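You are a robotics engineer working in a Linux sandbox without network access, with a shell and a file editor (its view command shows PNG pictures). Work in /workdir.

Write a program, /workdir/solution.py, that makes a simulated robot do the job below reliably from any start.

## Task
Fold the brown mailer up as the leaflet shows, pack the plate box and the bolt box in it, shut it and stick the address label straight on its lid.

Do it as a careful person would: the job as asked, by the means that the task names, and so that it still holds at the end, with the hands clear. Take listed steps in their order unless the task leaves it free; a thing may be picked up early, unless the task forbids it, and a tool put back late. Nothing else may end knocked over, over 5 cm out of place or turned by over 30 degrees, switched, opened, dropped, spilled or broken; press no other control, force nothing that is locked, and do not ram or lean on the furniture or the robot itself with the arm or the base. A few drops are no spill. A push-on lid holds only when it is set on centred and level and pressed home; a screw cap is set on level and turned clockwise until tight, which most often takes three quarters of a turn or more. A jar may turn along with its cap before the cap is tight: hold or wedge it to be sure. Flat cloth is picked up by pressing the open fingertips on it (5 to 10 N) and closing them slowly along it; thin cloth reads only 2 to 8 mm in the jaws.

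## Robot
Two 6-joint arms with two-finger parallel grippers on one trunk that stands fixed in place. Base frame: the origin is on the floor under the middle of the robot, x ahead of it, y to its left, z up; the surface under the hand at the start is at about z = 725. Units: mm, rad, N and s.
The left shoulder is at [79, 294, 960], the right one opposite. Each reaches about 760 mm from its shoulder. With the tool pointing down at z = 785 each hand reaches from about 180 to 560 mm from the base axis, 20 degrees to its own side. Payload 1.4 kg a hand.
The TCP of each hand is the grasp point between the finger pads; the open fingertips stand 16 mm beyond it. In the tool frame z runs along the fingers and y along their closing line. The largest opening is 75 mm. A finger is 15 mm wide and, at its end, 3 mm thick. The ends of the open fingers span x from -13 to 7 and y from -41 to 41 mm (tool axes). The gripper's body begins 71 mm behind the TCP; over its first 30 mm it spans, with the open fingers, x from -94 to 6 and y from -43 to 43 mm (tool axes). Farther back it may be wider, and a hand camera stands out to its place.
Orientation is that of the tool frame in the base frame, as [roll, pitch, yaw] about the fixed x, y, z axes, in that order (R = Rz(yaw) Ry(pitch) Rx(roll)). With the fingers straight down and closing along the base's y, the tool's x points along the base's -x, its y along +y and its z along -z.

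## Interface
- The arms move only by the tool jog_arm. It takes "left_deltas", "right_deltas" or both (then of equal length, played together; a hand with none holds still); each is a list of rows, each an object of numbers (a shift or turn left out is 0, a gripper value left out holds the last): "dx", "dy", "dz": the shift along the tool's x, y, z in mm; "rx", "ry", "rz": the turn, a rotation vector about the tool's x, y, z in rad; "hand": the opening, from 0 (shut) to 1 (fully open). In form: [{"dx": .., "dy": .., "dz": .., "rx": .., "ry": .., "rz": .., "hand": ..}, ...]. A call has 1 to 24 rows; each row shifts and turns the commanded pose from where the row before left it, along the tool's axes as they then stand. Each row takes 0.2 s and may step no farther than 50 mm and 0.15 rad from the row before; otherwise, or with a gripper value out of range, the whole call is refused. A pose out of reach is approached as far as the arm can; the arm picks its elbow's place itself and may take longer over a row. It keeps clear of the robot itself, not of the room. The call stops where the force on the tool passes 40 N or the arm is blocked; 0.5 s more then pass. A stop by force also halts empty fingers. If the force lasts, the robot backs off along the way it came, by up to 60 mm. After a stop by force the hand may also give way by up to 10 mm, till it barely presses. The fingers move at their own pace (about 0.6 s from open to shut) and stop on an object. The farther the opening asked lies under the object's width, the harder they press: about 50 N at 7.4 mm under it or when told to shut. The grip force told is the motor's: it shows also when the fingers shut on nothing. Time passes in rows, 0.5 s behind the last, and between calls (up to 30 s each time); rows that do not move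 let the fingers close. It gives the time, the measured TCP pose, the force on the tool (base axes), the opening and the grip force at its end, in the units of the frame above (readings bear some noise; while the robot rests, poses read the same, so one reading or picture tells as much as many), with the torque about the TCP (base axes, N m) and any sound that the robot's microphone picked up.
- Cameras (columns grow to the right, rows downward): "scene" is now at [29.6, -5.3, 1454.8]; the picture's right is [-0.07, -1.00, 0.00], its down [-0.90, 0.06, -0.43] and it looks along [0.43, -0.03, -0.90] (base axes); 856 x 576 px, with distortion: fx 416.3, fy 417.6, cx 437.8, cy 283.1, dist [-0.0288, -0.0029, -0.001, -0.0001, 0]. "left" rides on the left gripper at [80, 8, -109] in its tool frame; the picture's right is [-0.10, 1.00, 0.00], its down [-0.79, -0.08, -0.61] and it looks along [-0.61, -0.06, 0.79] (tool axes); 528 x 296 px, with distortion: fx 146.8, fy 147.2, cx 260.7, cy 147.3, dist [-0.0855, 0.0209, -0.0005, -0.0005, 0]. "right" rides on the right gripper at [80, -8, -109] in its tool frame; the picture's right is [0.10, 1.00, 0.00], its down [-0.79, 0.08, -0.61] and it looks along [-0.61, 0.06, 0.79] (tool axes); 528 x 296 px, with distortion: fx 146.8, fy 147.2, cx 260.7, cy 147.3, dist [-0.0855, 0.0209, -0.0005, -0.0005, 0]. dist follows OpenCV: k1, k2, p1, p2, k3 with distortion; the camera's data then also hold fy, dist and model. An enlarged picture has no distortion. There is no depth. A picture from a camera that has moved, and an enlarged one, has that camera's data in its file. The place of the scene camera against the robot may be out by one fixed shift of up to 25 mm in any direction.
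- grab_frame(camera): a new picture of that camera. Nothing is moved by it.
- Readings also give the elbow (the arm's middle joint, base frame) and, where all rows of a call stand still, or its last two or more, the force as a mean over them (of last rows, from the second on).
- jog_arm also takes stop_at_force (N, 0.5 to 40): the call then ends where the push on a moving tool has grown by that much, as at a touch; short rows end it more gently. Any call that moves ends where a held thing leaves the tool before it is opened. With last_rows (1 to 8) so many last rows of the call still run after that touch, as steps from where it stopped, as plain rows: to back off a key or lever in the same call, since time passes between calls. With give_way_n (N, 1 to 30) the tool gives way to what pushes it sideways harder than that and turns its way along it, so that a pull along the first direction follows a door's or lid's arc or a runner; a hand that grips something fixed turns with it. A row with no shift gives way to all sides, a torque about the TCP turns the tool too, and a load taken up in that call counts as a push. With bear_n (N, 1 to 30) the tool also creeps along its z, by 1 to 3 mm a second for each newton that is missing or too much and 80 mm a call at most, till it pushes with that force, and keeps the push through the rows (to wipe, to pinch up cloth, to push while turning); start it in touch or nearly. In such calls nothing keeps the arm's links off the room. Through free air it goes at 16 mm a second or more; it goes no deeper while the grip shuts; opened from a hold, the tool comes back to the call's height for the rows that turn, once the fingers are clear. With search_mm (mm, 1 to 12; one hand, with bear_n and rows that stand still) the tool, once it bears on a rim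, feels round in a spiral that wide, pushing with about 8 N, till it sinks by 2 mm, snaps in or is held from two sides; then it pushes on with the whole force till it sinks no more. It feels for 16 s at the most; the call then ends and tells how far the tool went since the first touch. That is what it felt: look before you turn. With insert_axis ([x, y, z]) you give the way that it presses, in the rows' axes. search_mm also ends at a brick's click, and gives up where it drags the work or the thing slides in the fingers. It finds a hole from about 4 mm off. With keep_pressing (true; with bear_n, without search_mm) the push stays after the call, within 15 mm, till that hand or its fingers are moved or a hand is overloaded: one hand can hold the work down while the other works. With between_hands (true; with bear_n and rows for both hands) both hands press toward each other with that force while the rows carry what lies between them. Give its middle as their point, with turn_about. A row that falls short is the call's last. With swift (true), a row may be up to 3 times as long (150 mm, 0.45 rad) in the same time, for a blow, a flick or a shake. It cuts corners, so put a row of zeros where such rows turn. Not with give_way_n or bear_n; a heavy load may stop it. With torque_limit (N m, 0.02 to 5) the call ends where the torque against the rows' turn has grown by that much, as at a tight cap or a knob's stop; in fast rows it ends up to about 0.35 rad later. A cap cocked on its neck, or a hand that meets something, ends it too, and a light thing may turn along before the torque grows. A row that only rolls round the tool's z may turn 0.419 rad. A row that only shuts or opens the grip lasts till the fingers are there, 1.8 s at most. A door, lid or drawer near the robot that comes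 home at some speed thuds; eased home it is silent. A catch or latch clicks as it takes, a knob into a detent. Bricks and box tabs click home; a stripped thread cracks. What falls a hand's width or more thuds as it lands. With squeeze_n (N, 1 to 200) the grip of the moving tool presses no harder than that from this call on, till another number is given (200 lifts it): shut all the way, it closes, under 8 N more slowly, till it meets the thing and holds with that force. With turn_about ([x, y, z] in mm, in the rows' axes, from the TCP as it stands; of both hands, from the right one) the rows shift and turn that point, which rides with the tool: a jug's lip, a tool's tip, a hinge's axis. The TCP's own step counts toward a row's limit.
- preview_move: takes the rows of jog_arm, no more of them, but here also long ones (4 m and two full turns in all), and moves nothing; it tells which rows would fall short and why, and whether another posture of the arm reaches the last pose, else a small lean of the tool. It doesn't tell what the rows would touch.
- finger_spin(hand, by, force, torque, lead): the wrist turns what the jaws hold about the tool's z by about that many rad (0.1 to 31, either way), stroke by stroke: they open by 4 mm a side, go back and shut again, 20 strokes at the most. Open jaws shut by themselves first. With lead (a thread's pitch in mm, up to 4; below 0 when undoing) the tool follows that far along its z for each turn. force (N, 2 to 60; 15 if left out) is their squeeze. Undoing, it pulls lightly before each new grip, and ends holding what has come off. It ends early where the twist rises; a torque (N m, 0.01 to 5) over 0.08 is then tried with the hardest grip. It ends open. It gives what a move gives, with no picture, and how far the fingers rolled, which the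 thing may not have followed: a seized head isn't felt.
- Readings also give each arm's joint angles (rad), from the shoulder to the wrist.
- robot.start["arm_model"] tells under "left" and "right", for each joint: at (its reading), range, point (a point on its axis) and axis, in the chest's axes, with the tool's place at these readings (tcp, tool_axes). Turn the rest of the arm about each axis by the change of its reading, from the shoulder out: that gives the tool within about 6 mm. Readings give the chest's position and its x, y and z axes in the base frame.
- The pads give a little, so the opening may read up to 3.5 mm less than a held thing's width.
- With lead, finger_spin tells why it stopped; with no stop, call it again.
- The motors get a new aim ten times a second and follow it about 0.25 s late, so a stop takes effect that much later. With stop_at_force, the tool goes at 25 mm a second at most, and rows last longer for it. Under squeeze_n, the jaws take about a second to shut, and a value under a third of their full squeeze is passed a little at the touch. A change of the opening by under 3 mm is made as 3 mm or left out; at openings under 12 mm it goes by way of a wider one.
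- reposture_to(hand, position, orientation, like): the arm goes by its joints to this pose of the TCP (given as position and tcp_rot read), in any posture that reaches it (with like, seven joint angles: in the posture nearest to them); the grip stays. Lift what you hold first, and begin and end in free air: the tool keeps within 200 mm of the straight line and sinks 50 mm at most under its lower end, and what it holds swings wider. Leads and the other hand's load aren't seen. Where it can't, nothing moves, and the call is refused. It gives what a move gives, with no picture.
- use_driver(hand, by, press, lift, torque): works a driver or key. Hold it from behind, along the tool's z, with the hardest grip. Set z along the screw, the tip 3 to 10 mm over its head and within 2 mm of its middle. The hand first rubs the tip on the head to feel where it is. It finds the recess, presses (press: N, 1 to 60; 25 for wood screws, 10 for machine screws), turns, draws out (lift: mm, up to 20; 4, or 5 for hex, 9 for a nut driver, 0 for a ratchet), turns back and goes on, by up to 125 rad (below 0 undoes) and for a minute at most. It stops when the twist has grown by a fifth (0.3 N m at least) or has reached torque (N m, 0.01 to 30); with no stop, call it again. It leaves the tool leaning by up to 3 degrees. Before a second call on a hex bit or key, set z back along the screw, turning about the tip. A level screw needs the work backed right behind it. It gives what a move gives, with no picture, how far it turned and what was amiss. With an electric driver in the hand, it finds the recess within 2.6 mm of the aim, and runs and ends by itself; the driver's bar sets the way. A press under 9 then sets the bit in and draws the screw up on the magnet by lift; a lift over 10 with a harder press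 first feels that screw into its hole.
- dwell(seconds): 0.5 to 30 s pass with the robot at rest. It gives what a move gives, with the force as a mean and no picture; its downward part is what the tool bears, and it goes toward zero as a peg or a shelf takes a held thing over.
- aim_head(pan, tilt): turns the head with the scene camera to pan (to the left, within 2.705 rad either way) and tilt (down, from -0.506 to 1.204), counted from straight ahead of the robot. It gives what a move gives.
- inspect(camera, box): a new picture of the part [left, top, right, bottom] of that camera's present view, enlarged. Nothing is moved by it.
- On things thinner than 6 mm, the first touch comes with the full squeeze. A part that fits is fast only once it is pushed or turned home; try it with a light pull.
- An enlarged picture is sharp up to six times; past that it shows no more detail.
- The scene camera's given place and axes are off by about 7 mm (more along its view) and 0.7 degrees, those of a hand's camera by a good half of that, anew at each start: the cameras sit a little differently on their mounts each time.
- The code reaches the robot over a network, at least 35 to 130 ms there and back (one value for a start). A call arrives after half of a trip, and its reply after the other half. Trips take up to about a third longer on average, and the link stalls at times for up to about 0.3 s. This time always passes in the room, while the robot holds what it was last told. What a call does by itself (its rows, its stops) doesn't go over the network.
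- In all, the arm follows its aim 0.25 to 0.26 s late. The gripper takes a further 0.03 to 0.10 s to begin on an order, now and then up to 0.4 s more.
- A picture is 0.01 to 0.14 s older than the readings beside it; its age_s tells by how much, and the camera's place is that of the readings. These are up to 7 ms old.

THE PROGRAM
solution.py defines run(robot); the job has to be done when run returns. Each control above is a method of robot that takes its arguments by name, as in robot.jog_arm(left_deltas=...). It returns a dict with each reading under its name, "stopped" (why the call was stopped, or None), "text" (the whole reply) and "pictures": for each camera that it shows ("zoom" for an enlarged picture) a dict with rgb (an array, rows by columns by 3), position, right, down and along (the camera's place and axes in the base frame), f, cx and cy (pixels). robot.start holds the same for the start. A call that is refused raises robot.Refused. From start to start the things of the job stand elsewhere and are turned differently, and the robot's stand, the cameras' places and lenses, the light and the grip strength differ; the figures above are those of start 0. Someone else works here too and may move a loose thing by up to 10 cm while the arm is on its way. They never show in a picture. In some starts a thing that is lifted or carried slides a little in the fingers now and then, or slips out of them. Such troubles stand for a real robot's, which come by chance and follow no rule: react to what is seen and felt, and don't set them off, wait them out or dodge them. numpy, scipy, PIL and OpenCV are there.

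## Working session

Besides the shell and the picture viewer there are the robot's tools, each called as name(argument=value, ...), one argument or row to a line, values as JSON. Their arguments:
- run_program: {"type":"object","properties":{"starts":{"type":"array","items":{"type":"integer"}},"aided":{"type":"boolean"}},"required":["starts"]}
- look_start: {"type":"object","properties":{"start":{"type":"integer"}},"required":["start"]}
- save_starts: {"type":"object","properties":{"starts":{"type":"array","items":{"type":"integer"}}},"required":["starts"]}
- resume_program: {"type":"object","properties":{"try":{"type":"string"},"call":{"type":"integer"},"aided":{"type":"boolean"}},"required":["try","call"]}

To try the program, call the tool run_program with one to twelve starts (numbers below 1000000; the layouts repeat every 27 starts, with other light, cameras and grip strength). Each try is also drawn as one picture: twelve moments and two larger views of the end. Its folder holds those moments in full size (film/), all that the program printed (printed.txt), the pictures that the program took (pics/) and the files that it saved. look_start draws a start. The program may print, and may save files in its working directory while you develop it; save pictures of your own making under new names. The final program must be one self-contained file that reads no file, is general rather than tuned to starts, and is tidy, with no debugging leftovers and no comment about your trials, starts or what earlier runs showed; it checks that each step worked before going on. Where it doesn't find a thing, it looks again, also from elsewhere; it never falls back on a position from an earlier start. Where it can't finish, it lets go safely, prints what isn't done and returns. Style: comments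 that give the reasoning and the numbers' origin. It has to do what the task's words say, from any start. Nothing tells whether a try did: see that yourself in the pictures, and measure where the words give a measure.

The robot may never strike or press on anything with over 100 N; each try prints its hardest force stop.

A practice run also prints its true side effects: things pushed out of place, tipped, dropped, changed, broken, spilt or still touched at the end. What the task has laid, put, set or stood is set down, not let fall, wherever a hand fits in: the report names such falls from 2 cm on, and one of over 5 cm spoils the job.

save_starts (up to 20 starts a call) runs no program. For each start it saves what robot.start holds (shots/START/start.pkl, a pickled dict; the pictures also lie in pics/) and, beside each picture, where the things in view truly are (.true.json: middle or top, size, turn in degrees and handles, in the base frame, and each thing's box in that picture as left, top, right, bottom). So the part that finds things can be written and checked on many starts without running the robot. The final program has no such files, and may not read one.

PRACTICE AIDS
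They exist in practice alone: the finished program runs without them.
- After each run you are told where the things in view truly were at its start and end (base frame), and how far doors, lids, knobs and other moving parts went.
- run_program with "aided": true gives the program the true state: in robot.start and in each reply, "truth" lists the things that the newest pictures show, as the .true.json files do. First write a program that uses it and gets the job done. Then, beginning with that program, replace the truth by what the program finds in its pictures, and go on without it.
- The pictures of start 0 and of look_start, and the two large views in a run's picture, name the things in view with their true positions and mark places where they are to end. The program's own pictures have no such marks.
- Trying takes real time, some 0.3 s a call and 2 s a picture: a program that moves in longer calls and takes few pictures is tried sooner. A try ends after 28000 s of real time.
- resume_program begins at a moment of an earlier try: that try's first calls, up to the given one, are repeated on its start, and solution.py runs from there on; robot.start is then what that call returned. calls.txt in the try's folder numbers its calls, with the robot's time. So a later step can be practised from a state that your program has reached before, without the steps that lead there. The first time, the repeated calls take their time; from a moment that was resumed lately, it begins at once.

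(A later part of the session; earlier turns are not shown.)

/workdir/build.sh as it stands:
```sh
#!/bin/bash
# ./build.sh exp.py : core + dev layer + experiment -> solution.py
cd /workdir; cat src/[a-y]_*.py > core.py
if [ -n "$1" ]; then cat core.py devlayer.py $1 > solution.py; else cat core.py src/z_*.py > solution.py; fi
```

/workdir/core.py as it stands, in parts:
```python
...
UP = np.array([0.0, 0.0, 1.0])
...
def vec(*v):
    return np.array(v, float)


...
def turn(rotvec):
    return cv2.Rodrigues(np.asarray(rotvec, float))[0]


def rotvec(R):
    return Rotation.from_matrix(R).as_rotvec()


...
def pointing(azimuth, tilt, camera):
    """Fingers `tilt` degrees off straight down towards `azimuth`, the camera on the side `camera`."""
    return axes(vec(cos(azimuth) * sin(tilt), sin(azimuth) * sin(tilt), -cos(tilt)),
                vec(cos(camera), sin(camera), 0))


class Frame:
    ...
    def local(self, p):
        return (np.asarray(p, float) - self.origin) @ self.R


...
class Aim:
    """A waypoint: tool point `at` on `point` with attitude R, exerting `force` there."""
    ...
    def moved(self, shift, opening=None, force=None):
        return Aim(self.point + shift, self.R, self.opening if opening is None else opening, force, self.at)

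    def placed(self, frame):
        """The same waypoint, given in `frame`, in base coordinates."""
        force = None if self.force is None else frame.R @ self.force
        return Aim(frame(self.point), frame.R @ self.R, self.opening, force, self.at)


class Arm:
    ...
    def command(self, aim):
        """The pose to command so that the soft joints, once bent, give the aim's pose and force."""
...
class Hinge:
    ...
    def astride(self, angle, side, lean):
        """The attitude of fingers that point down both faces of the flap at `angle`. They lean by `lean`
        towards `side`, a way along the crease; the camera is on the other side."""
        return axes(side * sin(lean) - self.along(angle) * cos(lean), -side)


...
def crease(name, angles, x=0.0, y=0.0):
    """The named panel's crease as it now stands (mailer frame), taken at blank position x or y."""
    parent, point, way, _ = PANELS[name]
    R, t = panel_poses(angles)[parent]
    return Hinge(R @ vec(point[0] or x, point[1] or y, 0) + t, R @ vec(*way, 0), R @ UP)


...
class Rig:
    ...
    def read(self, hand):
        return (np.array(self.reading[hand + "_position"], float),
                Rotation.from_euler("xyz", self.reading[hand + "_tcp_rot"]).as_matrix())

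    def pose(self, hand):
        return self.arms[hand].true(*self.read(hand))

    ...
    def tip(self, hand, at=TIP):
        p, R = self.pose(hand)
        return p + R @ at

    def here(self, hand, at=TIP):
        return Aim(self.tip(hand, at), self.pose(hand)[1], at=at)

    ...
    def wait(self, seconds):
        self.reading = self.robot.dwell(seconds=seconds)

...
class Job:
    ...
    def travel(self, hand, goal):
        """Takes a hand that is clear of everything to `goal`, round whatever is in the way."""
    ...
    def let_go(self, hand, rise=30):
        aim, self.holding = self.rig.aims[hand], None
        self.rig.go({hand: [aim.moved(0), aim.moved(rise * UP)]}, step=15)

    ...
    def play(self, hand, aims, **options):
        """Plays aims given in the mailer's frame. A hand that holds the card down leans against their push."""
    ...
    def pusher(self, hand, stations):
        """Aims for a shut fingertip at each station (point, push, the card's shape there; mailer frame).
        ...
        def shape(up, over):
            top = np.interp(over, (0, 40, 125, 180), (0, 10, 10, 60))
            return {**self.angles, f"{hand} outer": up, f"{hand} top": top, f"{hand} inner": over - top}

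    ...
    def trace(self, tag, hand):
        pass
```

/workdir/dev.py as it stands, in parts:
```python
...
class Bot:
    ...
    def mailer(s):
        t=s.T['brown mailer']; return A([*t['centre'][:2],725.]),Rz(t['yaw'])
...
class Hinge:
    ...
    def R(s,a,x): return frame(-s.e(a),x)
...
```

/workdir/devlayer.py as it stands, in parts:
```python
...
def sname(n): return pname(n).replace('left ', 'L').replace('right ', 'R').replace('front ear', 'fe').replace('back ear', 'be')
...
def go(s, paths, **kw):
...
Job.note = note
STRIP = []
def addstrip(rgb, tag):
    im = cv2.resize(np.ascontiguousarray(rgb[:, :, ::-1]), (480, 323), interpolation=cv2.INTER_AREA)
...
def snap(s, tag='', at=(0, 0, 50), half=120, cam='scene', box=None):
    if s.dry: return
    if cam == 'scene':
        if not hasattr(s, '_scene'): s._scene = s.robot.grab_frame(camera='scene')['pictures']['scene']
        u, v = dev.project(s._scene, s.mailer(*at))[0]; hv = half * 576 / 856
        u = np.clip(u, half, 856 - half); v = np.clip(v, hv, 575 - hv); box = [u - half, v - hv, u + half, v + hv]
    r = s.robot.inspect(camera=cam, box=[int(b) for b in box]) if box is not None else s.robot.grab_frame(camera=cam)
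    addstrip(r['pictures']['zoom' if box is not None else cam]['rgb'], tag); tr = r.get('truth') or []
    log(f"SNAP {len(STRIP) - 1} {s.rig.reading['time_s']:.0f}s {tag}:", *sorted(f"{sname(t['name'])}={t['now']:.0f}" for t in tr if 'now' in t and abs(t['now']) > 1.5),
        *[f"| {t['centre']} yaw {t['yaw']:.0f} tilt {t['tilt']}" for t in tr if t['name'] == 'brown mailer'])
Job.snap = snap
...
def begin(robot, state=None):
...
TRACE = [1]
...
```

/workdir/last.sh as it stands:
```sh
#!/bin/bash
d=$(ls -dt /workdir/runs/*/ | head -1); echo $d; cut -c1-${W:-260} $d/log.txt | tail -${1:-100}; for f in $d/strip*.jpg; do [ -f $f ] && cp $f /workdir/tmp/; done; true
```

View /workdir/runs/076_start10/pics/430_zoom.png

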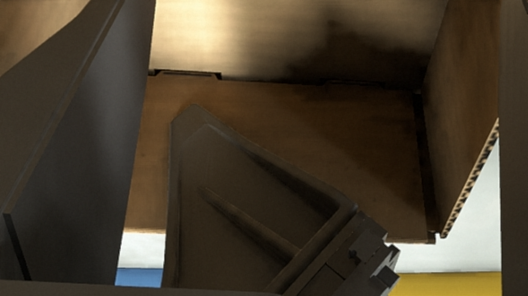

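```bash
cd /workdir; python3 - <<'E'
import cv2, numpy as np
im=cv2.imread('runs/076_start10/pics/430_zoom.png')
c=im[45:125,135:445][::-1,::-1]
c=cv2.resize(c,None,fx=4,fy=4,interpolation=cv2.INTER_CUBIC)
c=(255*(c/255.)**0.5).astype('uint8')
cv2.imwrite('tmp/a.png',c)
E
```

```text
(no output)
```

View /workdir/tmp/a.png

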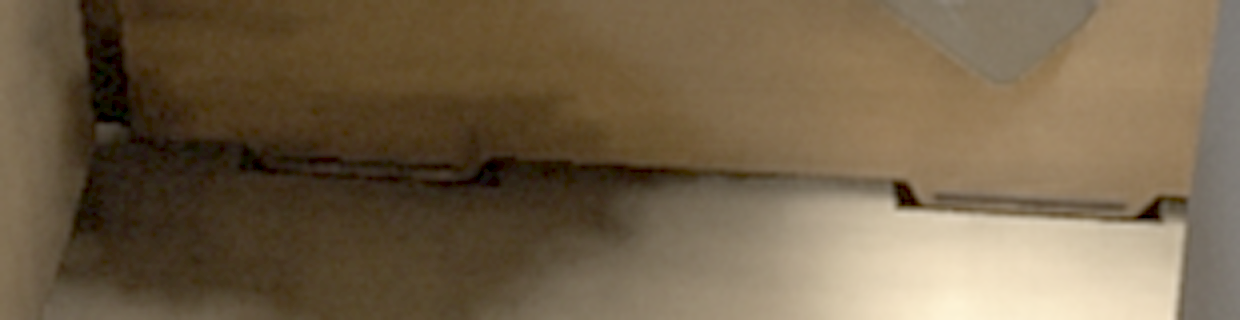

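```bash
cd /workdir; python3 - <<'E'
s=open('devlayer.py').read()
s=s.replace('''*sorted(f"{sname(t['name'])}={t['now']:.0f}" for t in tr if 'now' in t and abs(t['now']) > 1.5),
        *[f"| {t['centre']}''','''*sorted(f"{sname(t['name'])}={t['now']:.{DEC[0]}f}" for t in tr if 'now' in t and abs(t['now']) > 1.5 and re.search(ONLY[0], t['name'])),
        *[f"| {t['centre']}''')
s=s.replace("STRIP = []\n","STRIP = []; DEC = [0]; ONLY = ['']\n",1)
open('devlayer.py','w').write(s)
E
cat > exp.py <<'E'
@guarded
def run(robot):
    job = begin(robot, '/workdir/runs/072_start10/righted.pkl'); rig = job.rig; TRACE[0] = 1; DEC[0] = 1; ONLY[0] = 'left (inner|outer|wall)'
    palm = vec(6, 0, -71)
    rig.aims['right'] = rig.here('right').moved(0, 62, -22 * UP); rig.commanded['right'] = rig.arms['right'].command(rig.aims['right'])
    rig.aims['left'] = rig.here('left', palm).moved(0, 13, -30 * UP); rig.commanded['left'] = rig.arms['left'].command(rig.aims['left'])
    a = rig.aims['left']
    rig.go({'left': [a.moved(0, 22, -24 * UP)] * 2})
    job.trace('open', 'left')
    for roll in (3, 6, 8, 10, 12, 14, 16, 19, 22):
        rig.go({'left': [Aim(a.point, turn(job.mailer.R[:, 1] * np.radians(roll)) @ a.R, 22, -24 * UP, palm)] * 2}, swing=0.02)
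        job.trace(f'roll {roll}', 'left')
E
./build.sh exp.py
```

```text
(no output)
```

resume_program(
  try="072_start10",
  call=360,
  aided=true,
)

```text
start 10: the program ran to its end; ended at 732 s after 21 calls; force stops 0; side effects: kit box is still touched; kit box left side is still touched; kit box left inner is still touched; kit box left roll is still touched; picture: runs/077_start10/film.png
truly, at the start (base frame, mm): brown mailer middle [394.0, 21.0, 726.0], turned -90.0 degrees; plate box middle [336.0, 366.0, 735.0], turned -179.0 degrees; brown mailer inside top [398.0, 21.0, 728.0], turned -90.0 degrees; bolt box middle [536.0, 351.0, 734.0], turned 176.0 degrees; address label middle [570.0, -256.0, 800.0], turned -124.0 degrees; brown mailer left inner wall middle [394.0, 230.0, 726.0], turned to 0.0 degrees (shut 90.0, open 0.0); brown mailer left wall top middle [394.0, 196.0, 726.0], turned to 0.0 degrees (shut 90.0, open 0.0); brown mailer left outer wall middle [394.0, 161.0, 726.0], turned to 0.0 degrees (shut 90.0, open 0.0); brown mailer right front ear middle [302.0, -111.0, 726.0], turned to -0.0 degrees (shut 90.0, open 0.0); brown mailer front wall middle [301.0, 21.0, 726.0], turned to 0.0 degrees (shut 90.0, open 0.0); brown mailer left front ear middle [302.0, 153.0, 726.0], turned to -0.0 degrees (shut 90.0, open 0.0); brown mailer left back ear middle [486.0, 153.0, 726.0], turned to 0.0 degrees (shut 90.0, open 0.0); brown mailer right outer wall middle [394.0, -119.0, 726.0], turned to 0.0 degrees (shut 90.0, open 0.0); brown mailer right wall top middle [393.0, -154.0, 726.0], turned to 0.0 degrees (shut 90.0, open 0.0); brown mailer right inner wall middle [393.0, -188.0, 726.0], turned to 0.0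 degrees (shut 90.0, open 0.0); brown mailer right back ear middle [485.0, -112.0, 726.0], turned to 0.0 degrees (shut 90.0, open 0.0)
truly, at the end (base frame, mm): brown mailer middle [389.0, 14.0, 726.0], turned -98.0 degrees; plate box middle [336.0, 366.0, 735.0], turned -179.0 degrees; bolt box middle [536.0, 351.0, 734.0], turned 176.0 degrees; address label middle [570.0, -256.0, 800.0], turned -124.0 degrees; brown mailer left outer wall middle [404.0, 121.0, 758.0], turned to 90.5 degrees (shut 90.0, open 0.0); brown mailer left inner wall middle [403.0, 112.0, 761.0], turned to 107.8 degrees (shut 90.0, open 0.0); brown mailer left wall top middle [404.0, 117.0, 791.0], turned to 68.7 degrees (shut 90.0, open 0.0); brown mailer left front ear middle [368.0, 122.0, 758.0], turned to 91.3 degrees (shut 90.0, open 0.0); brown mailer right front ear middle [339.0, -85.0, 758.0], turned to 89.5 degrees (shut 90.0, open 0.0); brown mailer front wall middle [327.0, 22.0, 758.0], turned to 87.0 degrees (shut 90.0, open 0.0); brown mailer back wall middle [453.0, 5.0, 758.0], turned to 83.7 degrees (shut 90.0, open 0.0); brown mailer right outer wall middle [370.0, -125.0, 727.0], turned to 0.1 degrees (shut 90.0, open 0.0); brown mailer left lid wing middle [476.0, 123.0, 850.0], turned to 6.8 degrees (shut 90.0, open 0.0); brown mailer right wall top middle [365.0, -160.0, 727.0], turned to 0.5 degrees (shut 90.0, open 0.0); brown mailer lid middle [462.0, 3.0, 849.0], turned to 1.3 degrees (shut 90.0, open 0.0); brown mailer right lid wing middle [434.0, -111.0, 851.0], turned to 29.5 degrees (shut 90.0, open 0.0)
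truly, parts that move: brown mailer left inner wall turns from 90 (shut) to 0 (open) degrees: 0 at the start, 0 to 107.8 on the way, 107.8 at the end; brown mailer left wall top turns from 90 (shut) to 0 (open) degrees: 0 at the start, 0 to 69.9 on the way, 68.7 at the end; brown mailer left outer wall turns from 90 (shut) to 0 (open) degrees: 0 at the start, 0 to 90.5 on the way, 90.5 at the end; brown mailer right front ear turns from 90 (shut) to 0 (open) degrees: -0 at the start, -0 to 89.5 on the way, 89.5 at the end; brown mailer front wall turns from 90 (shut) to 0 (open) degrees: 0 at the start, 0 to 87 on the way, 87 at the end; brown mailer left front ear turns from 90 (shut) to 0 (open) degrees: -0 at the start, -0 to 91.3 on the way, 91.3 at the end; brown mailer left back ear turns from 90 (shut) to 0 (open) degrees: 0 at the start, 0 to 0 on the way, 0 at the end; brown mailer right outer wall turns from 90 (shut) to 0 (open) degrees: 0 at the start, 0 to 0.1 on the way, 0.1 at the end
```

```bash
cd /workdir; W=200 ./last.sh | grep -v travel
```

```text
/workdir/runs/077_start10/
SNAP 0 718s open w22 F[ 1. -1. 25.]: Linner=106.4 Louter=89.6 Ltop=69.8 | [389.0, 14.0, 726.0] yaw -98 tilt 0
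SNAP 1 720s roll 3 w22 F[-0. -1. 25.]: Linner=106.4 Louter=89.7 Ltop=69.8 | [389.0, 14.0, 726.0] yaw -98 tilt 0
SNAP 2 722s roll 6 w22 F[ 0. -1. 25.]: Linner=106.4 Louter=89.6 Ltop=69.8 | [389.0, 14.0, 726.0] yaw -98 tilt 0
SNAP 3 723s roll 8 w22 F[-1. -2. 25.]: Linner=106.4 Louter=89.6 Ltop=69.8 | [389.0, 14.0, 726.0] yaw -98 tilt 0
SNAP 4 724s roll 10 w22 F[ 1. -3. 26.]: Linner=106.4 Louter=89.6 Ltop=69.8 | [389.0, 14.0, 726.0] yaw -98 tilt 0
SNAP 5 726s roll 12 w22 F[ 0. -2. 25.]: Linner=106.4 Louter=89.7 Ltop=69.8 | [389.0, 14.0, 726.0] yaw -98 tilt 0
727s the left forearm leant on something, up to 5 N
SNAP 6 727s roll 14 w23 F[-1. -2. 24.]: Linner=106.4 Louter=89.7 Ltop=69.8 | [389.0, 14.0, 726.0] yaw -98 tilt 0
728s the left forearm leant on something, up to 7 N
SNAP 7 728s roll 16 w23 F[-1. -2. 24.]: Linner=107.1 Louter=90.1 Ltop=69.2 | [389.0, 14.0, 726.0] yaw -98 tilt 0
730s the left forearm leant on something, up to 8 N
SNAP 8 730s roll 19 w23 F[-2. -3. 24.]: Linner=107.6 Louter=90.4 Ltop=68.7 | [389.0, 14.0, 726.0] yaw -98 tilt 0
732s the left forearm leant on something, up to 8 N
SNAP 9 732s roll 22 w23 F[-1. -3. 26.]: Linner=107.8 Louter=90.5 Ltop=68.7 | [389.0, 14.0, 726.0] yaw -98 tilt 0
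```

```bash
cd /workdir; grep -E 'Ltop=(5[5-9]|[6-9][0-9])' runs/0[56]*_start10/log.txt runs/07[01]*_start10/log.txt | cut -c1-210 | sed 's/runs.//; s/_start10.log.txt:SNAP//' | head -40
```

```text
058 16 632s shift 5 w8 F[-1. -6.  8.]: Lbe=90 Lfe=90 Linner=122 Louter=90 Ltop=57 Rbe=93 Rfe=94 back=82 front=82 | [394.0, 16.0, 726.0] yaw -91 tilt 0
058 17 633s shift 0 w8 F[-1. -4.  9.]: Lbe=90 Lfe=90 Linner=121 Louter=90 Ltop=58 Rbe=93 Rfe=94 back=82 front=82 | [394.0, 16.0, 726.0] yaw -91 tilt 0
061 20 644s squeezed w8 F[ 2.  5. 11.]: Lbe=90 Lfe=90 Linner=122 Louter=90 Ltop=58 Lwing=6 Rbe=93 Rfe=94 front=82 | [398.0, 15.0, 726.0] yaw -93 tilt 0
062 17 644s press palm [-105.  -59.   68.] w12 F[ 3.  1. 26.]: Lbe=90 Lfe=90 Linner=118 Louter=90 Ltop=58 Rbe=93 Rfe=94 back=82 front=82 | [396.0, 15.0, 726.0] yaw -92 tilt 0
062 18 645s press palm [-105.  -61.   65.] w12 F[ 0.  1. 25.]: Lbe=90 Lfe=90 Linner=113 Louter=90 Ltop=64 Rbe=93 Rfe=94 back=83 front=83 | [396.0, 15.0, 726.0] yaw -92 tilt 0
062 19 646s press palm [-104.  -62.   64.] w12 F[ 1. -0. 27.]: Lbe=90 Lfe=90 Linner=110 Louter=90 Ltop=67 Rbe=93 Rfe=94 back=83 front=83 | [396.0, 15.0, 726.0] yaw -92 tilt 0
062 20 648s squeezed w9 F[-1.  1. 27.]: Lbe=90 Lfe=90 Linner=110 Louter=90 Ltop=70 Rbe=93 Rfe=94 back=83 front=83 | [396.0, 15.0, 726.0] yaw -92 tilt 0
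062 21 650s open w30 F[ 2. -1. 19.]: Lbe=90 Lfe=90 Linner=109 Louter=90 Ltop=70 Rbe=93 Rfe=94 back=83 front=83 | [396.0, 15.0, 726.0] yaw -92 tilt 0
063 0 647s palm [-105.  -61.   63.] tip [-104.    6.    8.] w12 F[ 1. -2. 31.]: Lbe=90 Lfe=90 Linner=108 Louter=90 Ltop=70 Rbe=93 Rfe=94 back=83 front=83 | [396.0, 15.0, 726.0] yaw -92
063 1 649s palm [-102.  -54.   73.] tip [-102.   17.   22.] w12 F[-1.  0.  7.]: Lbe=90 Lfe=90 Linner=110 Louter=90 Ltop=67 Rbe=93 Rfe=94 back=83 front=83 | [397.0, 15.0, 726.0] yaw -92
```

```bash
cd /workdir; cat > exp.py <<'E'
@guarded
def run(robot):
    job = begin(robot, '/workdir/runs/072_start10/righted.pkl'); rig = job.rig; TRACE[0] = 1; DEC[0] = 1; ONLY[0] = 'left (inner|outer|wall)|back wall'
    palm = vec(6, 0, -71)
    if job.dry:
        R = job.mailer.R @ crease('left outer', {}).astride(90, vec(0, 1, 0), 48)
        rig.go({'left': Aim(job.mailer(-105, -47, 66), R, 13, at=palm), 'right': Aim(job.mailer(30, 0, 3), pointing(0, 0, 180), 62)})
    rig.aims['right'] = rig.here('right').moved(0, 62, -22 * UP); rig.commanded['right'] = rig.arms['right'].command(rig.aims['right'])
    rig.aims['left'] = rig.here('left', palm).moved(0, 13, -30 * UP); rig.commanded['left'] = rig.arms['left'].command(rig.aims['left'])
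    a = rig.aims['left']
    rig.go({'left': [a.moved(0, 22, -25 * UP)] * 2})
    job.angles.update({'left outer': 90, 'left top': 70, 'left inner': 106})
    job.let_go('right', 90)
    push = vec(-1, 0, 0)
    first, *arc = job.pusher('right', [(vec(x, 44, 13), push * f, job.angles) for x, f in ((-80, 1e-3), (-95, 2))])
    job.travel('right', first.moved(-55 * first.R[:, 2]).placed(job.mailer))
    job.play('right', [first], step=15)
    for f in (1, 3, 5, 7, 9, 12, 15, 18):
        job.play('right', [arc[0].moved(push * 3, force=push * f)] * 2, step=4)
        job.trace(f"push {f} tip {job.mailer.local(rig.tip('right', arc[0].at))}", 'right')
E
./build.sh exp.py; python3 dry.py 10 'WARN|holder|attempt [0-9][0-9]|NEAR|pusher'
```

```text
NEAR run:1440 left left front ear 2 [-105.  -47.   66.]
NEAR run:1440 left left back ear 2 [-105.  -47.   66.]
NEAR run:1440 right back 1 [30.  0.  3.]
NEAR run:1440 right lid -23 [30.  0.  3.]
NEAR run:1440 right tuck -24 [30.  0.  3.]
WARN run:1444 left margin 0.58 cmd 0.06 gap 97
NEAR let_go:995 right back 1 [30.  0.  3.]
NEAR let_go:995 right lid -23 [30.  0.  3.]
NEAR let_go:995 right tuck -24 [30.  0.  3.]
NEAR let_go:995 right lid -9 [30.  0. 93.]
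NEAR let_go:995 right tuck -16 [30.  0. 93.]
   pusher cost 2220 138/65/-118 138/65/-127
   travel right attempt 15 free -20 need -20
WARN travel:939 right margin 0.06 cmd 0.03 gap 70
NEAR run:1450 right front -6 [-80.  44.  13.]
NEAR run:1450 right back -2 [-80.  44.  13.]
NEAR run:1450 right lid -8 [-80.  44.  13.]
WARN run:1452 right margin 0.50 cmd 0.52 gap 7
NEAR run:1452 right front -5 [-98.  44.  13.]
NEAR run:1452 right back -9 [-98.  44.  13.]
NEAR run:1452 right lid -8 [-98.  44.  13.]
NEAR run:1452 right front -5 [-98.  44.  13.]
NEAR run:1452 right back -9 [-98.  44.  13.]
NEAR run:1452 right lid -8 [-98.  44.  13.]
WARN run:1452 right margin 0.50 cmd 0.50 gap 5
NEAR run:1452 right front -5 [-98.  44.  13.]
NEAR run:1452 right back -9 [-98.  44.  13.]
NEAR run:1452 right lid -8 [-98.  44.  13.]
NEAR run:1452 right front -5 [-98.  44.  13.]
NEAR run:1452 right back -9 [-98.  44.  13.]
NEAR run:1452 right lid -8 [-98.  44.  13.]
WARN run:1452 right margin 0.50 cmd 0.49 gap 4
NEAR run:1452 right front -5 [-98.  44.  13.]
NEAR run:1452 right back -9 [-98.  44.  13.]
NEAR run:1452 right lid -8 [-98.  44.  13.]
NEAR run:1452 right front -5 [-98.  44.  13.]
NEAR run:1452 right back -9 [-98.  44.  13.]
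NEAR run:1452 right lid -8 [-98.  44.  13.]
WARN run:1452 right margin 0.50 cmd 0.47 gap 4
NEAR run:1452 right front -5 [-98.  44.  13.]
NEAR run:1452 right back -9 [-98.  44.  13.]
NEAR run:1452 right lid -8 [-98.  44.  13.]
NEAR run:1452 right front -5 [-98.  44.  13.]
NEAR run:1452 right back -9 [-98.  44.  13.]
NEAR run:1452 right lid -8 [-98.  44.  13.]
WARN run:1452 right margin 0.50 cmd 0.45 gap 3
NEAR run:1452 right front -5 [-98.  44.  13.]
NEAR run:1452 right back -9 [-98.  44.  13.]
NEAR run:1452 right lid -8 [-98.  44.  13.]
NEAR run:1452 right front -5 [-98.  44.  13.]
NEAR run:1452 right back -9 [-98.  44.  13.]
NEAR run:1452 right lid -8 [-98.  44.  13.]
WARN run:1452 right margin 0.50 cmd 0.42 gap -1
NEAR run:1452 right front -5 [-98.  44.  13.]
NEAR run:1452 right back -9 [-98.  44.  13.]
NEAR run:1452 right lid -8 [-98.  44.  13.]
NEAR run:1452 right front -5 [-98.  44.  13.]
NEAR run:1452 right back -9 [-98.  44.  13.]
NEAR run:1452 right lid -8 [-98.  44.  13.]
WARN run:1452 right margin 0.50 cmd 0.39 gap -6
NEAR run:1452 right front -5 [-98.  44.  13.]
NEAR run:1452 right back -9 [-98.  44.  13.]
NEAR run:1452 right lid -8 [-98.  44.  13.]
NEAR run:1452 right front -5 [-98.  44.  13.]
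NEAR run:1452 right back -9 [-98.  44.  13.]
NEAR run:1452 right lid -8 [-98.  44.  13.]
WARN run:1452 right margin 0.50 cmd 0.36 gap -14
NEAR run:1452 right front -5 [-98.  44.  13.]
NEAR run:1452 right back -9 [-98.  44.  13.]
NEAR run:1452 right lid -8 [-98.  44.  13.]
NEAR run:1452 right front -5 [-98.  44.  13.]
NEAR run:1452 right back -9 [-98.  44.  13.]
NEAR run:1452 right lid -8 [-98.  44.  13.]
dry ok 14 calls 36 s; cpu 0.8
```

```bash
cd /workdir; ls runs/077_start10/film; python3 - <<'E'
import cv2
im=cv2.imread('runs/077_start10/film.png'); print(im.shape)
h=im.shape[0]; cv2.imwrite('tmp/a.png', im[int(h*0.55):])
E
```

```text
00_716s.png
01_716s.png
02_716s.png
03_718s.png
04_718s.png
05_718s.png
06_718s.png
07_718s.png
08_718s.png
09_732s.png
10_732s.png
11_732s.png
(1000, 1280, 3)
```

View /workdir/tmp/a.png

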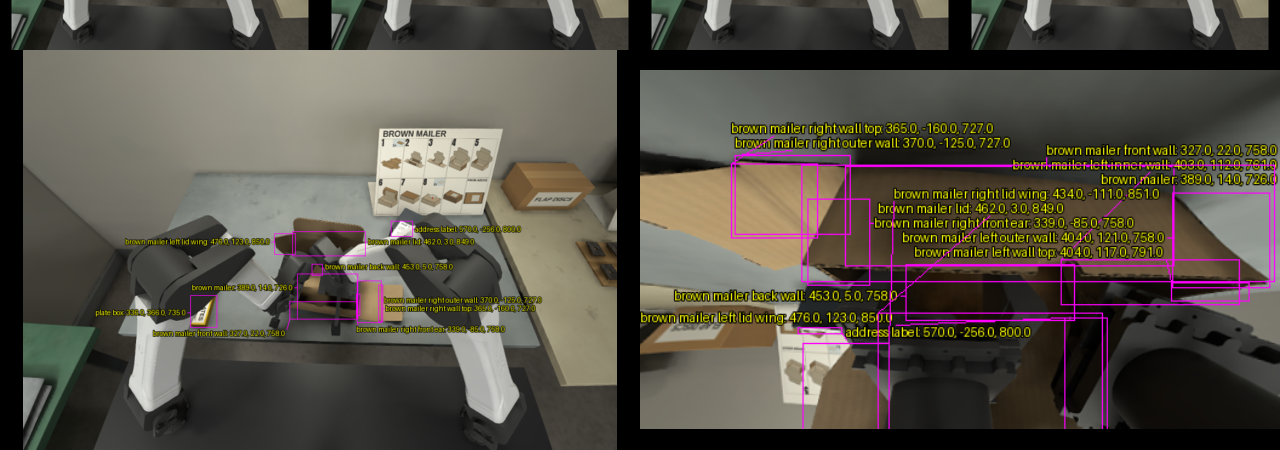

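```bash
cd /workdir; cat > exp.py <<'E'
@guarded
def run(robot):
    job = begin(robot, '/workdir/runs/072_start10/righted.pkl'); rig = job.rig; TRACE[0] = 1; DEC[0] = 1; ONLY[0] = 'left (inner|outer|wall)'
    palm = vec(6, 0, -71)
    rig.aims['right'] = rig.here('right').moved(0, 62, -22 * UP); rig.commanded['right'] = rig.arms['right'].command(rig.aims['right'])
    rig.aims['left'] = rig.here('left', palm).moved(0, 13, -30 * UP); rig.commanded['left'] = rig.arms['left'].command(rig.aims['left'])
    a = rig.aims['left']
    rig.go({'left': [a.moved(0, 17, -26 * UP)] * 2})
    job.let_go('right', 90)
    rig.go({'right': rig.aims['right'].moved(vec(0, -100, 0))})
    job.trace('open', 'left')
    for roll in (6, 10, 13, 16, 19, 22, 25, 28, 31, 34):
        rig.go({'left': [Aim(a.point, turn(job.mailer.R[:, 1] * np.radians(roll)) @ a.R, 17, -26 * UP, palm)] * 2}, swing=0.02)
        job.trace(f"roll {roll} is {np.degrees(job.mailer.R.T @ rotvec(rig.pose('left')[1] @ a.R.T))}", 'left')
E
./build.sh exp.py
```

```text
(no output)
```

resume_program(
  try="072_start10",
  call=360,
  aided=true,
)

```text
start 10: the program ran to its end; ended at 739 s after 23 calls; force stops 0; side effects: kit box left side is still touched; kit box left inner is still touched; picture: runs/078_start10/film.png
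truly, at the start (base frame, mm): brown mailer middle [394.0, 21.0, 726.0], turned -90.0 degrees; plate box middle [336.0, 366.0, 735.0], turned -179.0 degrees; brown mailer inside top [398.0, 21.0, 728.0], turned -90.0 degrees; bolt box middle [536.0, 351.0, 734.0], turned 176.0 degrees; address label middle [570.0, -256.0, 800.0], turned -124.0 degrees; brown mailer left inner wall middle [394.0, 230.0, 726.0], turned to 0.0 degrees (shut 90.0, open 0.0); brown mailer left wall top middle [394.0, 196.0, 726.0], turned to 0.0 degrees (shut 90.0, open 0.0); brown mailer left outer wall middle [394.0, 161.0, 726.0], turned to 0.0 degrees (shut 90.0, open 0.0); brown mailer right front ear middle [302.0, -111.0, 726.0], turned to -0.0 degrees (shut 90.0, open 0.0); brown mailer front wall middle [301.0, 21.0, 726.0], turned to 0.0 degrees (shut 90.0, open 0.0); brown mailer left front ear middle [302.0, 153.0, 726.0], turned to -0.0 degrees (shut 90.0, open 0.0); brown mailer left back ear middle [486.0, 153.0, 726.0], turned to 0.0 degrees (shut 90.0, open 0.0); brown mailer right outer wall middle [394.0, -119.0, 726.0], turned to 0.0 degrees (shut 90.0, open 0.0); brown mailer right wall top middle [393.0, -154.0, 726.0], turned to 0.0 degrees (shut 90.0, open 0.0); brown mailer right inner wall middle [393.0, -188.0, 726.0], turned to 0.0 degrees (shut 90.0, open 0.0); brown mailer right back ear middle [485.0, -112.0, 726.0], turned to 0.0 degrees (shut 90.0, open 0.0)
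truly, at the end (base frame, mm): brown mailer middle [404.0, -5.0, 731.0], turned -97.0 degrees; plate box middle [336.0, 366.0, 735.0], turned -179.0 degrees; brown mailer inside top [408.0, -5.0, 732.0], turned -97.0 degrees; bolt box middle [536.0, 351.0, 734.0], turned 176.0 degrees; address label middle [570.0, -256.0, 800.0], turned -124.0 degrees; brown mailer left back ear middle [452.0, 95.0, 766.0], turned to 90.0 degrees (shut 90.0, open 0.0); brown mailer left outer wall middle [415.0, 103.0, 763.0], turned to 90.4 degrees (shut 90.0, open 0.0); brown mailer left inner wall middle [415.0, 96.0, 765.0], turned to 102.2 degrees (shut 90.0, open 0.0); brown mailer left wall top middle [413.0, 99.0, 795.0], turned to 78.1 degrees (shut 90.0, open 0.0); brown mailer left front ear middle [380.0, 104.0, 761.0], turned to 90.0 degrees (shut 90.0, open 0.0); brown mailer right front ear middle [354.0, -105.0, 759.0], turned to 89.4 degrees (shut 90.0, open 0.0); brown mailer right lid wing middle [444.0, -129.0, 857.0], turned to 29.6 degrees (shut 90.0, open 0.0); brown mailer right back ear middle [427.0, -110.0, 765.0], turned to 96.1 degrees (shut 90.0, open 0.0); brown mailer right outer wall middle [387.0, -143.0, 730.0], turned to 1.2 degrees (shut 90.0, open 0.0); brown mailer left lid wing middle [482.0, 106.0, 859.0], turned to 6.8 degrees (shut 90.0, open 0.0); brown mailer right wall top middle [382.0, -178.0, 731.0], turned to 0.5 degrees (shut 90.0, open 0.0)
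truly, parts that move: brown mailer left inner wall turns from 90 (shut) to 0 (open) degrees: 0 at the start, 0 to 109.6 on the way, 102.2 at the end; brown mailer left wall top turns from 90 (shut) to 0 (open) degrees: 0 at the start, 0 to 78.8 on the way, 78.1 at the end; brown mailer left outer wall turns from 90 (shut) to 0 (open) degrees: 0 at the start, 0 to 90.5 on the way, 90.4 at the end; brown mailer right front ear turns from 90 (shut) to 0 (open) degrees: -0 at the start, -0 to 89.5 on the way, 89.4 at the end; brown mailer front wall turns from 90 (shut) to 0 (open) degrees: 0 at the start, 0 to 87 on the way, 87 at the end; brown mailer left front ear turns from 90 (shut) to 0 (open) degrees: -0 at the start, -0 to 91.3 on the way, 90 at the end; brown mailer left back ear turns from 90 (shut) to 0 (open) degrees: 0 at the start, 0 to 90 on the way, 90 at the end; brown mailer right outer wall turns from 90 (shut) to 0 (open) degrees: 0 at the start, 0 to 1.5 on the way, 1.2 at the end
```

```bash
cd /workdir; W=200 ./last.sh | grep -v travel
```

```text
/workdir/runs/078_start10/
SNAP 0 723s open w17 F[ 0. -1. 26.]: Linner=105.9 Louter=89.6 Ltop=70.3 | [389.0, 14.0, 726.0] yaw -98 tilt 0
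SNAP 1 725s roll 6 is [ 0.  5. -0.] w17 F[-1. -2. 27.]: Linner=106.4 Louter=89.7 Ltop=69.8 | [389.0, 14.0, 726.0] yaw -98 tilt 0
SNAP 2 727s roll 10 is [ 1.  8. -1.] w18 F[-1. -2. 26.]: Linner=107.5 Louter=90.5 Ltop=68.7 | [389.0, 14.0, 726.0] yaw -98 tilt 0
SNAP 3 729s roll 13 is [ 1. 10. -1.] w19 F[-3. -2. 28.]: Linner=107.7 Louter=90.5 Ltop=68.7 | [389.0, 14.0, 726.0] yaw -98 tilt 0
SNAP 4 730s roll 16 is [ 1. 12. -1.] w19 F[-1. -2. 27.]: Linner=109.0 Louter=90.5 Ltop=68.8 | [389.0, 14.0, 726.0] yaw -98 tilt 0
SNAP 5 732s roll 19 is [ 1. 14.  0.] w19 F[-2. -3. 26.]: Linner=109.6 Louter=90.4 Ltop=70.5 | [389.0, 13.0, 726.0] yaw -98 tilt 0
SNAP 6 733s roll 22 is [ 1. 15.  0.] w20 F[-2. -2. 26.]: Linner=105.8 Louter=90.4 Ltop=74.3 | [389.0, 13.0, 726.0] yaw -98 tilt 0
SNAP 7 735s roll 25 is [ 1. 17.  1.] w21 F[-4. -5. 28.]: Linner=103.8 Louter=90.4 Ltop=76.5 | [389.0, 13.0, 726.0] yaw -98 tilt 0
SNAP 8 737s roll 28 is [ 2. 18.  1.] w22 F[-5. -6. 30.]: Linner=101.5 Louter=90.4 Ltop=78.8 | [390.0, 13.0, 726.0] yaw -98 tilt 0
738s heard: click, click stops so far: 1 stopped in row 3 (left hand): the arm was blocked; the commanded pose is now the measured one
CRASH Blocked('stopped in row 3 (left hand): the arm was blocked; the commanded pose is now the measured one') run:1446 go:1336 go:438
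SNAP 9 738s crash: Linner=102.2 Louter=90.4 Ltop=78.1 | [404.0, -5.0, 731.0] yaw -97 tilt 3
```

```bash
cd /workdir
cat > exp.py <<'E'
@guarded
def run(robot):
    job = begin(robot, '/workdir/runs/072_start10/righted.pkl'); rig = job.rig; TRACE[0] = 1; DEC[0] = 1; ONLY[0] = 'left (inner|outer|wall)'
    palm = vec(6, 0, -71)
    rig.aims['right'] = rig.here('right').moved(0, 62, -22 * UP); rig.commanded['right'] = rig.arms['right'].command(rig.aims['right'])
    rig.aims['left'] = rig.here('left', palm).moved(0, 13, -30 * UP); rig.commanded['left'] = rig.arms['left'].command(rig.aims['left'])
    a = rig.aims['left']
    rig.go({'left': [a.moved(0, 26, -20 * UP)] * 2})
    job.let_go('right', 90)
    rig.go({'right': rig.aims['right'].moved(vec(0, -100, 0))})
    def do(roll, w, f, q):
        rig.go({'left': [Aim(a.point, turn(job.mailer.R[:, 1] * np.radians(roll)) @ a.R, w, -f * UP, palm)] * 5}, swing=0.05, squeeze_n=q)
        job.trace(f"roll {roll} f {f} q {q} is {np.degrees(job.mailer.R.T @ rotvec(rig.pose('left')[1] @ a.R.T))}", 'left')
    do(12, 26, 10, 200)
    do(12, 0, 10, 9)
    do(12, 0, 20, 9)
    do(12, 0, 26, 9)
    do(12, 30, 26, 200)
    do(12, 0, 26, 16)
    do(12, 30, 26, 200)
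    do(4, 30, 26, 200)
    do(0, 30, 0, 200)
    rig.go({'left': a.moved(90 * UP, 30)})
    rig.wait(3)
    job.trace('end', 'left')
E
./build.sh exp.py
```

```text
(no output)
```

resume_program(
  try="072_start10",
  call=360,
  aided=true,
)

```text
start 10: the program ran to its end; ended at 750 s after 25 calls; force stops 0; side effects: kit box left side is still touched; kit box left inner is still touched; picture: runs/079_start10/film.png
truly, at the start (base frame, mm): brown mailer middle [394.0, 21.0, 726.0], turned -90.0 degrees; plate box middle [336.0, 366.0, 735.0], turned -179.0 degrees; brown mailer inside top [398.0, 21.0, 728.0], turned -90.0 degrees; bolt box middle [536.0, 351.0, 734.0], turned 176.0 degrees; address label middle [570.0, -256.0, 800.0], turned -124.0 degrees; brown mailer left inner wall middle [394.0, 230.0, 726.0], turned to 0.0 degrees (shut 90.0, open 0.0); brown mailer left wall top middle [394.0, 196.0, 726.0], turned to 0.0 degrees (shut 90.0, open 0.0); brown mailer left outer wall middle [394.0, 161.0, 726.0], turned to 0.0 degrees (shut 90.0, open 0.0); brown mailer right front ear middle [302.0, -111.0, 726.0], turned to -0.0 degrees (shut 90.0, open 0.0); brown mailer front wall middle [301.0, 21.0, 726.0], turned to 0.0 degrees (shut 90.0, open 0.0); brown mailer left front ear middle [302.0, 153.0, 726.0], turned to -0.0 degrees (shut 90.0, open 0.0); brown mailer left back ear middle [486.0, 153.0, 726.0], turned to 0.0 degrees (shut 90.0, open 0.0); brown mailer right outer wall middle [394.0, -119.0, 726.0], turned to 0.0 degrees (shut 90.0, open 0.0); brown mailer right wall top middle [393.0, -154.0, 726.0], turned to 0.0 degrees (shut 90.0, open 0.0); brown mailer right inner wall middle [393.0, -188.0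, 726.0], turned to 0.0 degrees (shut 90.0, open 0.0); brown mailer right back ear middle [485.0, -112.0, 726.0], turned to 0.0 degrees (shut 90.0, open 0.0)
truly, at the end (base frame, mm): brown mailer middle [378.0, 28.0, 768.0], turned -97.0 degrees; plate box middle [336.0, 366.0, 735.0], turned -179.0 degrees; brown mailer inside top [382.0, 28.0, 769.0], turned -97.0 degrees; bolt box middle [536.0, 351.0, 734.0], turned 176.0 degrees; address label middle [570.0, -256.0, 800.0], turned -124.0 degrees; brown mailer left back ear middle [427.0, 118.0, 825.0], turned to 89.2 degrees (shut 90.0, open 0.0); brown mailer left inner wall middle [387.0, 106.0, 827.0], turned to 94.0 degrees (shut 90.0, open 0.0); brown mailer left outer wall middle [390.0, 126.0, 825.0], turned to 88.2 degrees (shut 90.0, open 0.0); brown mailer left wall top middle [389.0, 116.0, 856.0], turned to 60.3 degrees (shut 90.0, open 0.0); brown mailer left front ear middle [354.0, 127.0, 824.0], turned to 89.4 degrees (shut 90.0, open 0.0); brown mailer right lid wing middle [424.0, -122.0, 861.0], turned to 29.6 degrees (shut 90.0, open 0.0); brown mailer right back ear middle [403.0, -82.0, 776.0], turned to 96.0 degrees (shut 90.0, open 0.0); brown mailer right front ear middle [329.0, -76.0, 773.0], turned to 89.1 degrees (shut 90.0, open 0.0); brown mailer right outer wall middle [362.0, -107.0, 735.0], turned to 0.9 degrees (shut 90.0, open 0.0); brown mailer right wall top middle [358.0, -140.0, 727.0], turned to 0.5 degrees (shut 90.0, open 0.0); brown mailer left lid wing middle [460.0, 106.0, 916.0], turned to 6.8 degrees (shut 90.0, open 0.0)
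truly, parts that move: brown mailer left inner wall turns from 90 (shut) to 0 (open) degrees: 0 at the start, 0 to 109.1 on the way, 94 at the end; brown mailer left wall top turns from 90 (shut) to 0 (open) degrees: 0 at the start, 0 to 78.4 on the way, 60.3 at the end; brown mailer left outer wall turns from 90 (shut) to 0 (open) degrees: 0 at the start, 0 to 90.4 on the way, 88.2 at the end; brown mailer right front ear turns from 90 (shut) to 0 (open) degrees: -0 at the start, -0 to 89.5 on the way, 89.1 at the end; brown mailer front wall turns from 90 (shut) to 0 (open) degrees: 0 at the start, 0 to 87 on the way, 87 at the end; brown mailer left front ear turns from 90 (shut) to 0 (open) degrees: -0 at the start, -0 to 91.5 on the way, 89.4 at the end; brown mailer left back ear turns from 90 (shut) to 0 (open) degrees: 0 at the start, 0 to 89.2 on the way, 89.2 at the end; brown mailer right outer wall turns from 90 (shut) to 0 (open) degrees: 0 at the start, -0.6 to 0.9 on the way, 0.9 at the end
```

```bash
cd /workdir; W=200 ./last.sh | grep -v travel
```

```text
/workdir/runs/079_start10/
SNAP 0 726s roll 12 f 10 q 200 is [ 2. 10.  0.] w26 F[ 0. -0. 12.]: Linner=106.3 Louter=89.7 Ltop=69.8 | [389.0, 14.0, 726.0] yaw -98 tilt 0
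SNAP 1 728s roll 12 f 10 q 9 is [ 2. 11.  0.] w18 F[-2. -3. 16.]: Linner=109.0 Louter=90.4 Ltop=68.7 | [389.0, 14.0, 726.0] yaw -98 tilt 0
SNAP 2 731s roll 12 f 20 q 9 is [ 2. 11. -0.] w18 F[-1. -1. 23.]: Linner=109.1 Louter=90.4 Ltop=68.8 | [390.0, 14.0, 726.0] yaw -98 tilt 0
SNAP 3 733s roll 12 f 26 q 9 is [ 1. 11. -0.] w18 F[ 0. -1. 26.]: Linner=109.1 Louter=90.4 Ltop=68.8 | [390.0, 14.0, 726.0] yaw -98 tilt 0
SNAP 4 735s roll 12 f 26 q 200 is [ 1. 11. -0.] w31 F[ 1.  1. 26.]: Linner=96.4 Louter=89.2 Ltop=75.2 | [389.0, 15.0, 733.0] yaw -98 tilt 4
SNAP 5 737s roll 12 f 26 q 16 is [ 1. 11. -0.] w24 F[ 0. -2. 28.]: Linner=99.4 Louter=90.4 Ltop=72.2 | [389.0, 14.0, 726.0] yaw -98 tilt 0
SNAP 6 739s roll 12 f 26 q 200 is [ 1. 11. -0.] w30 F[ 2. -1. 26.]: Linner=92.0 Louter=89.1 Ltop=77.8 | [389.0, 15.0, 730.0] yaw -98 tilt 2
SNAP 7 741s roll 4 f 26 q 200 is [ 1.  6. -0.] w30 F[ 2.  1. 26.]: Linner=91.2 Louter=89.0 Ltop=78.4 | [389.0, 15.0, 735.0] yaw -98 tilt 5
SNAP 8 745s roll 0 f 0 q 200 is [3. 0. 0.] w30 F[-0. -0.  6.]: Linner=86.1 Louter=88.5 Ltop=72.4 | [387.0, 15.0, 726.0] yaw -99 tilt 0
SNAP 9 750s end w30 F[ 0.  0. -1.]: Linner=94.0 Louter=88.2 Ltop=60.3 | [378.0, 28.0, 768.0] yaw -97 tilt 14
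```

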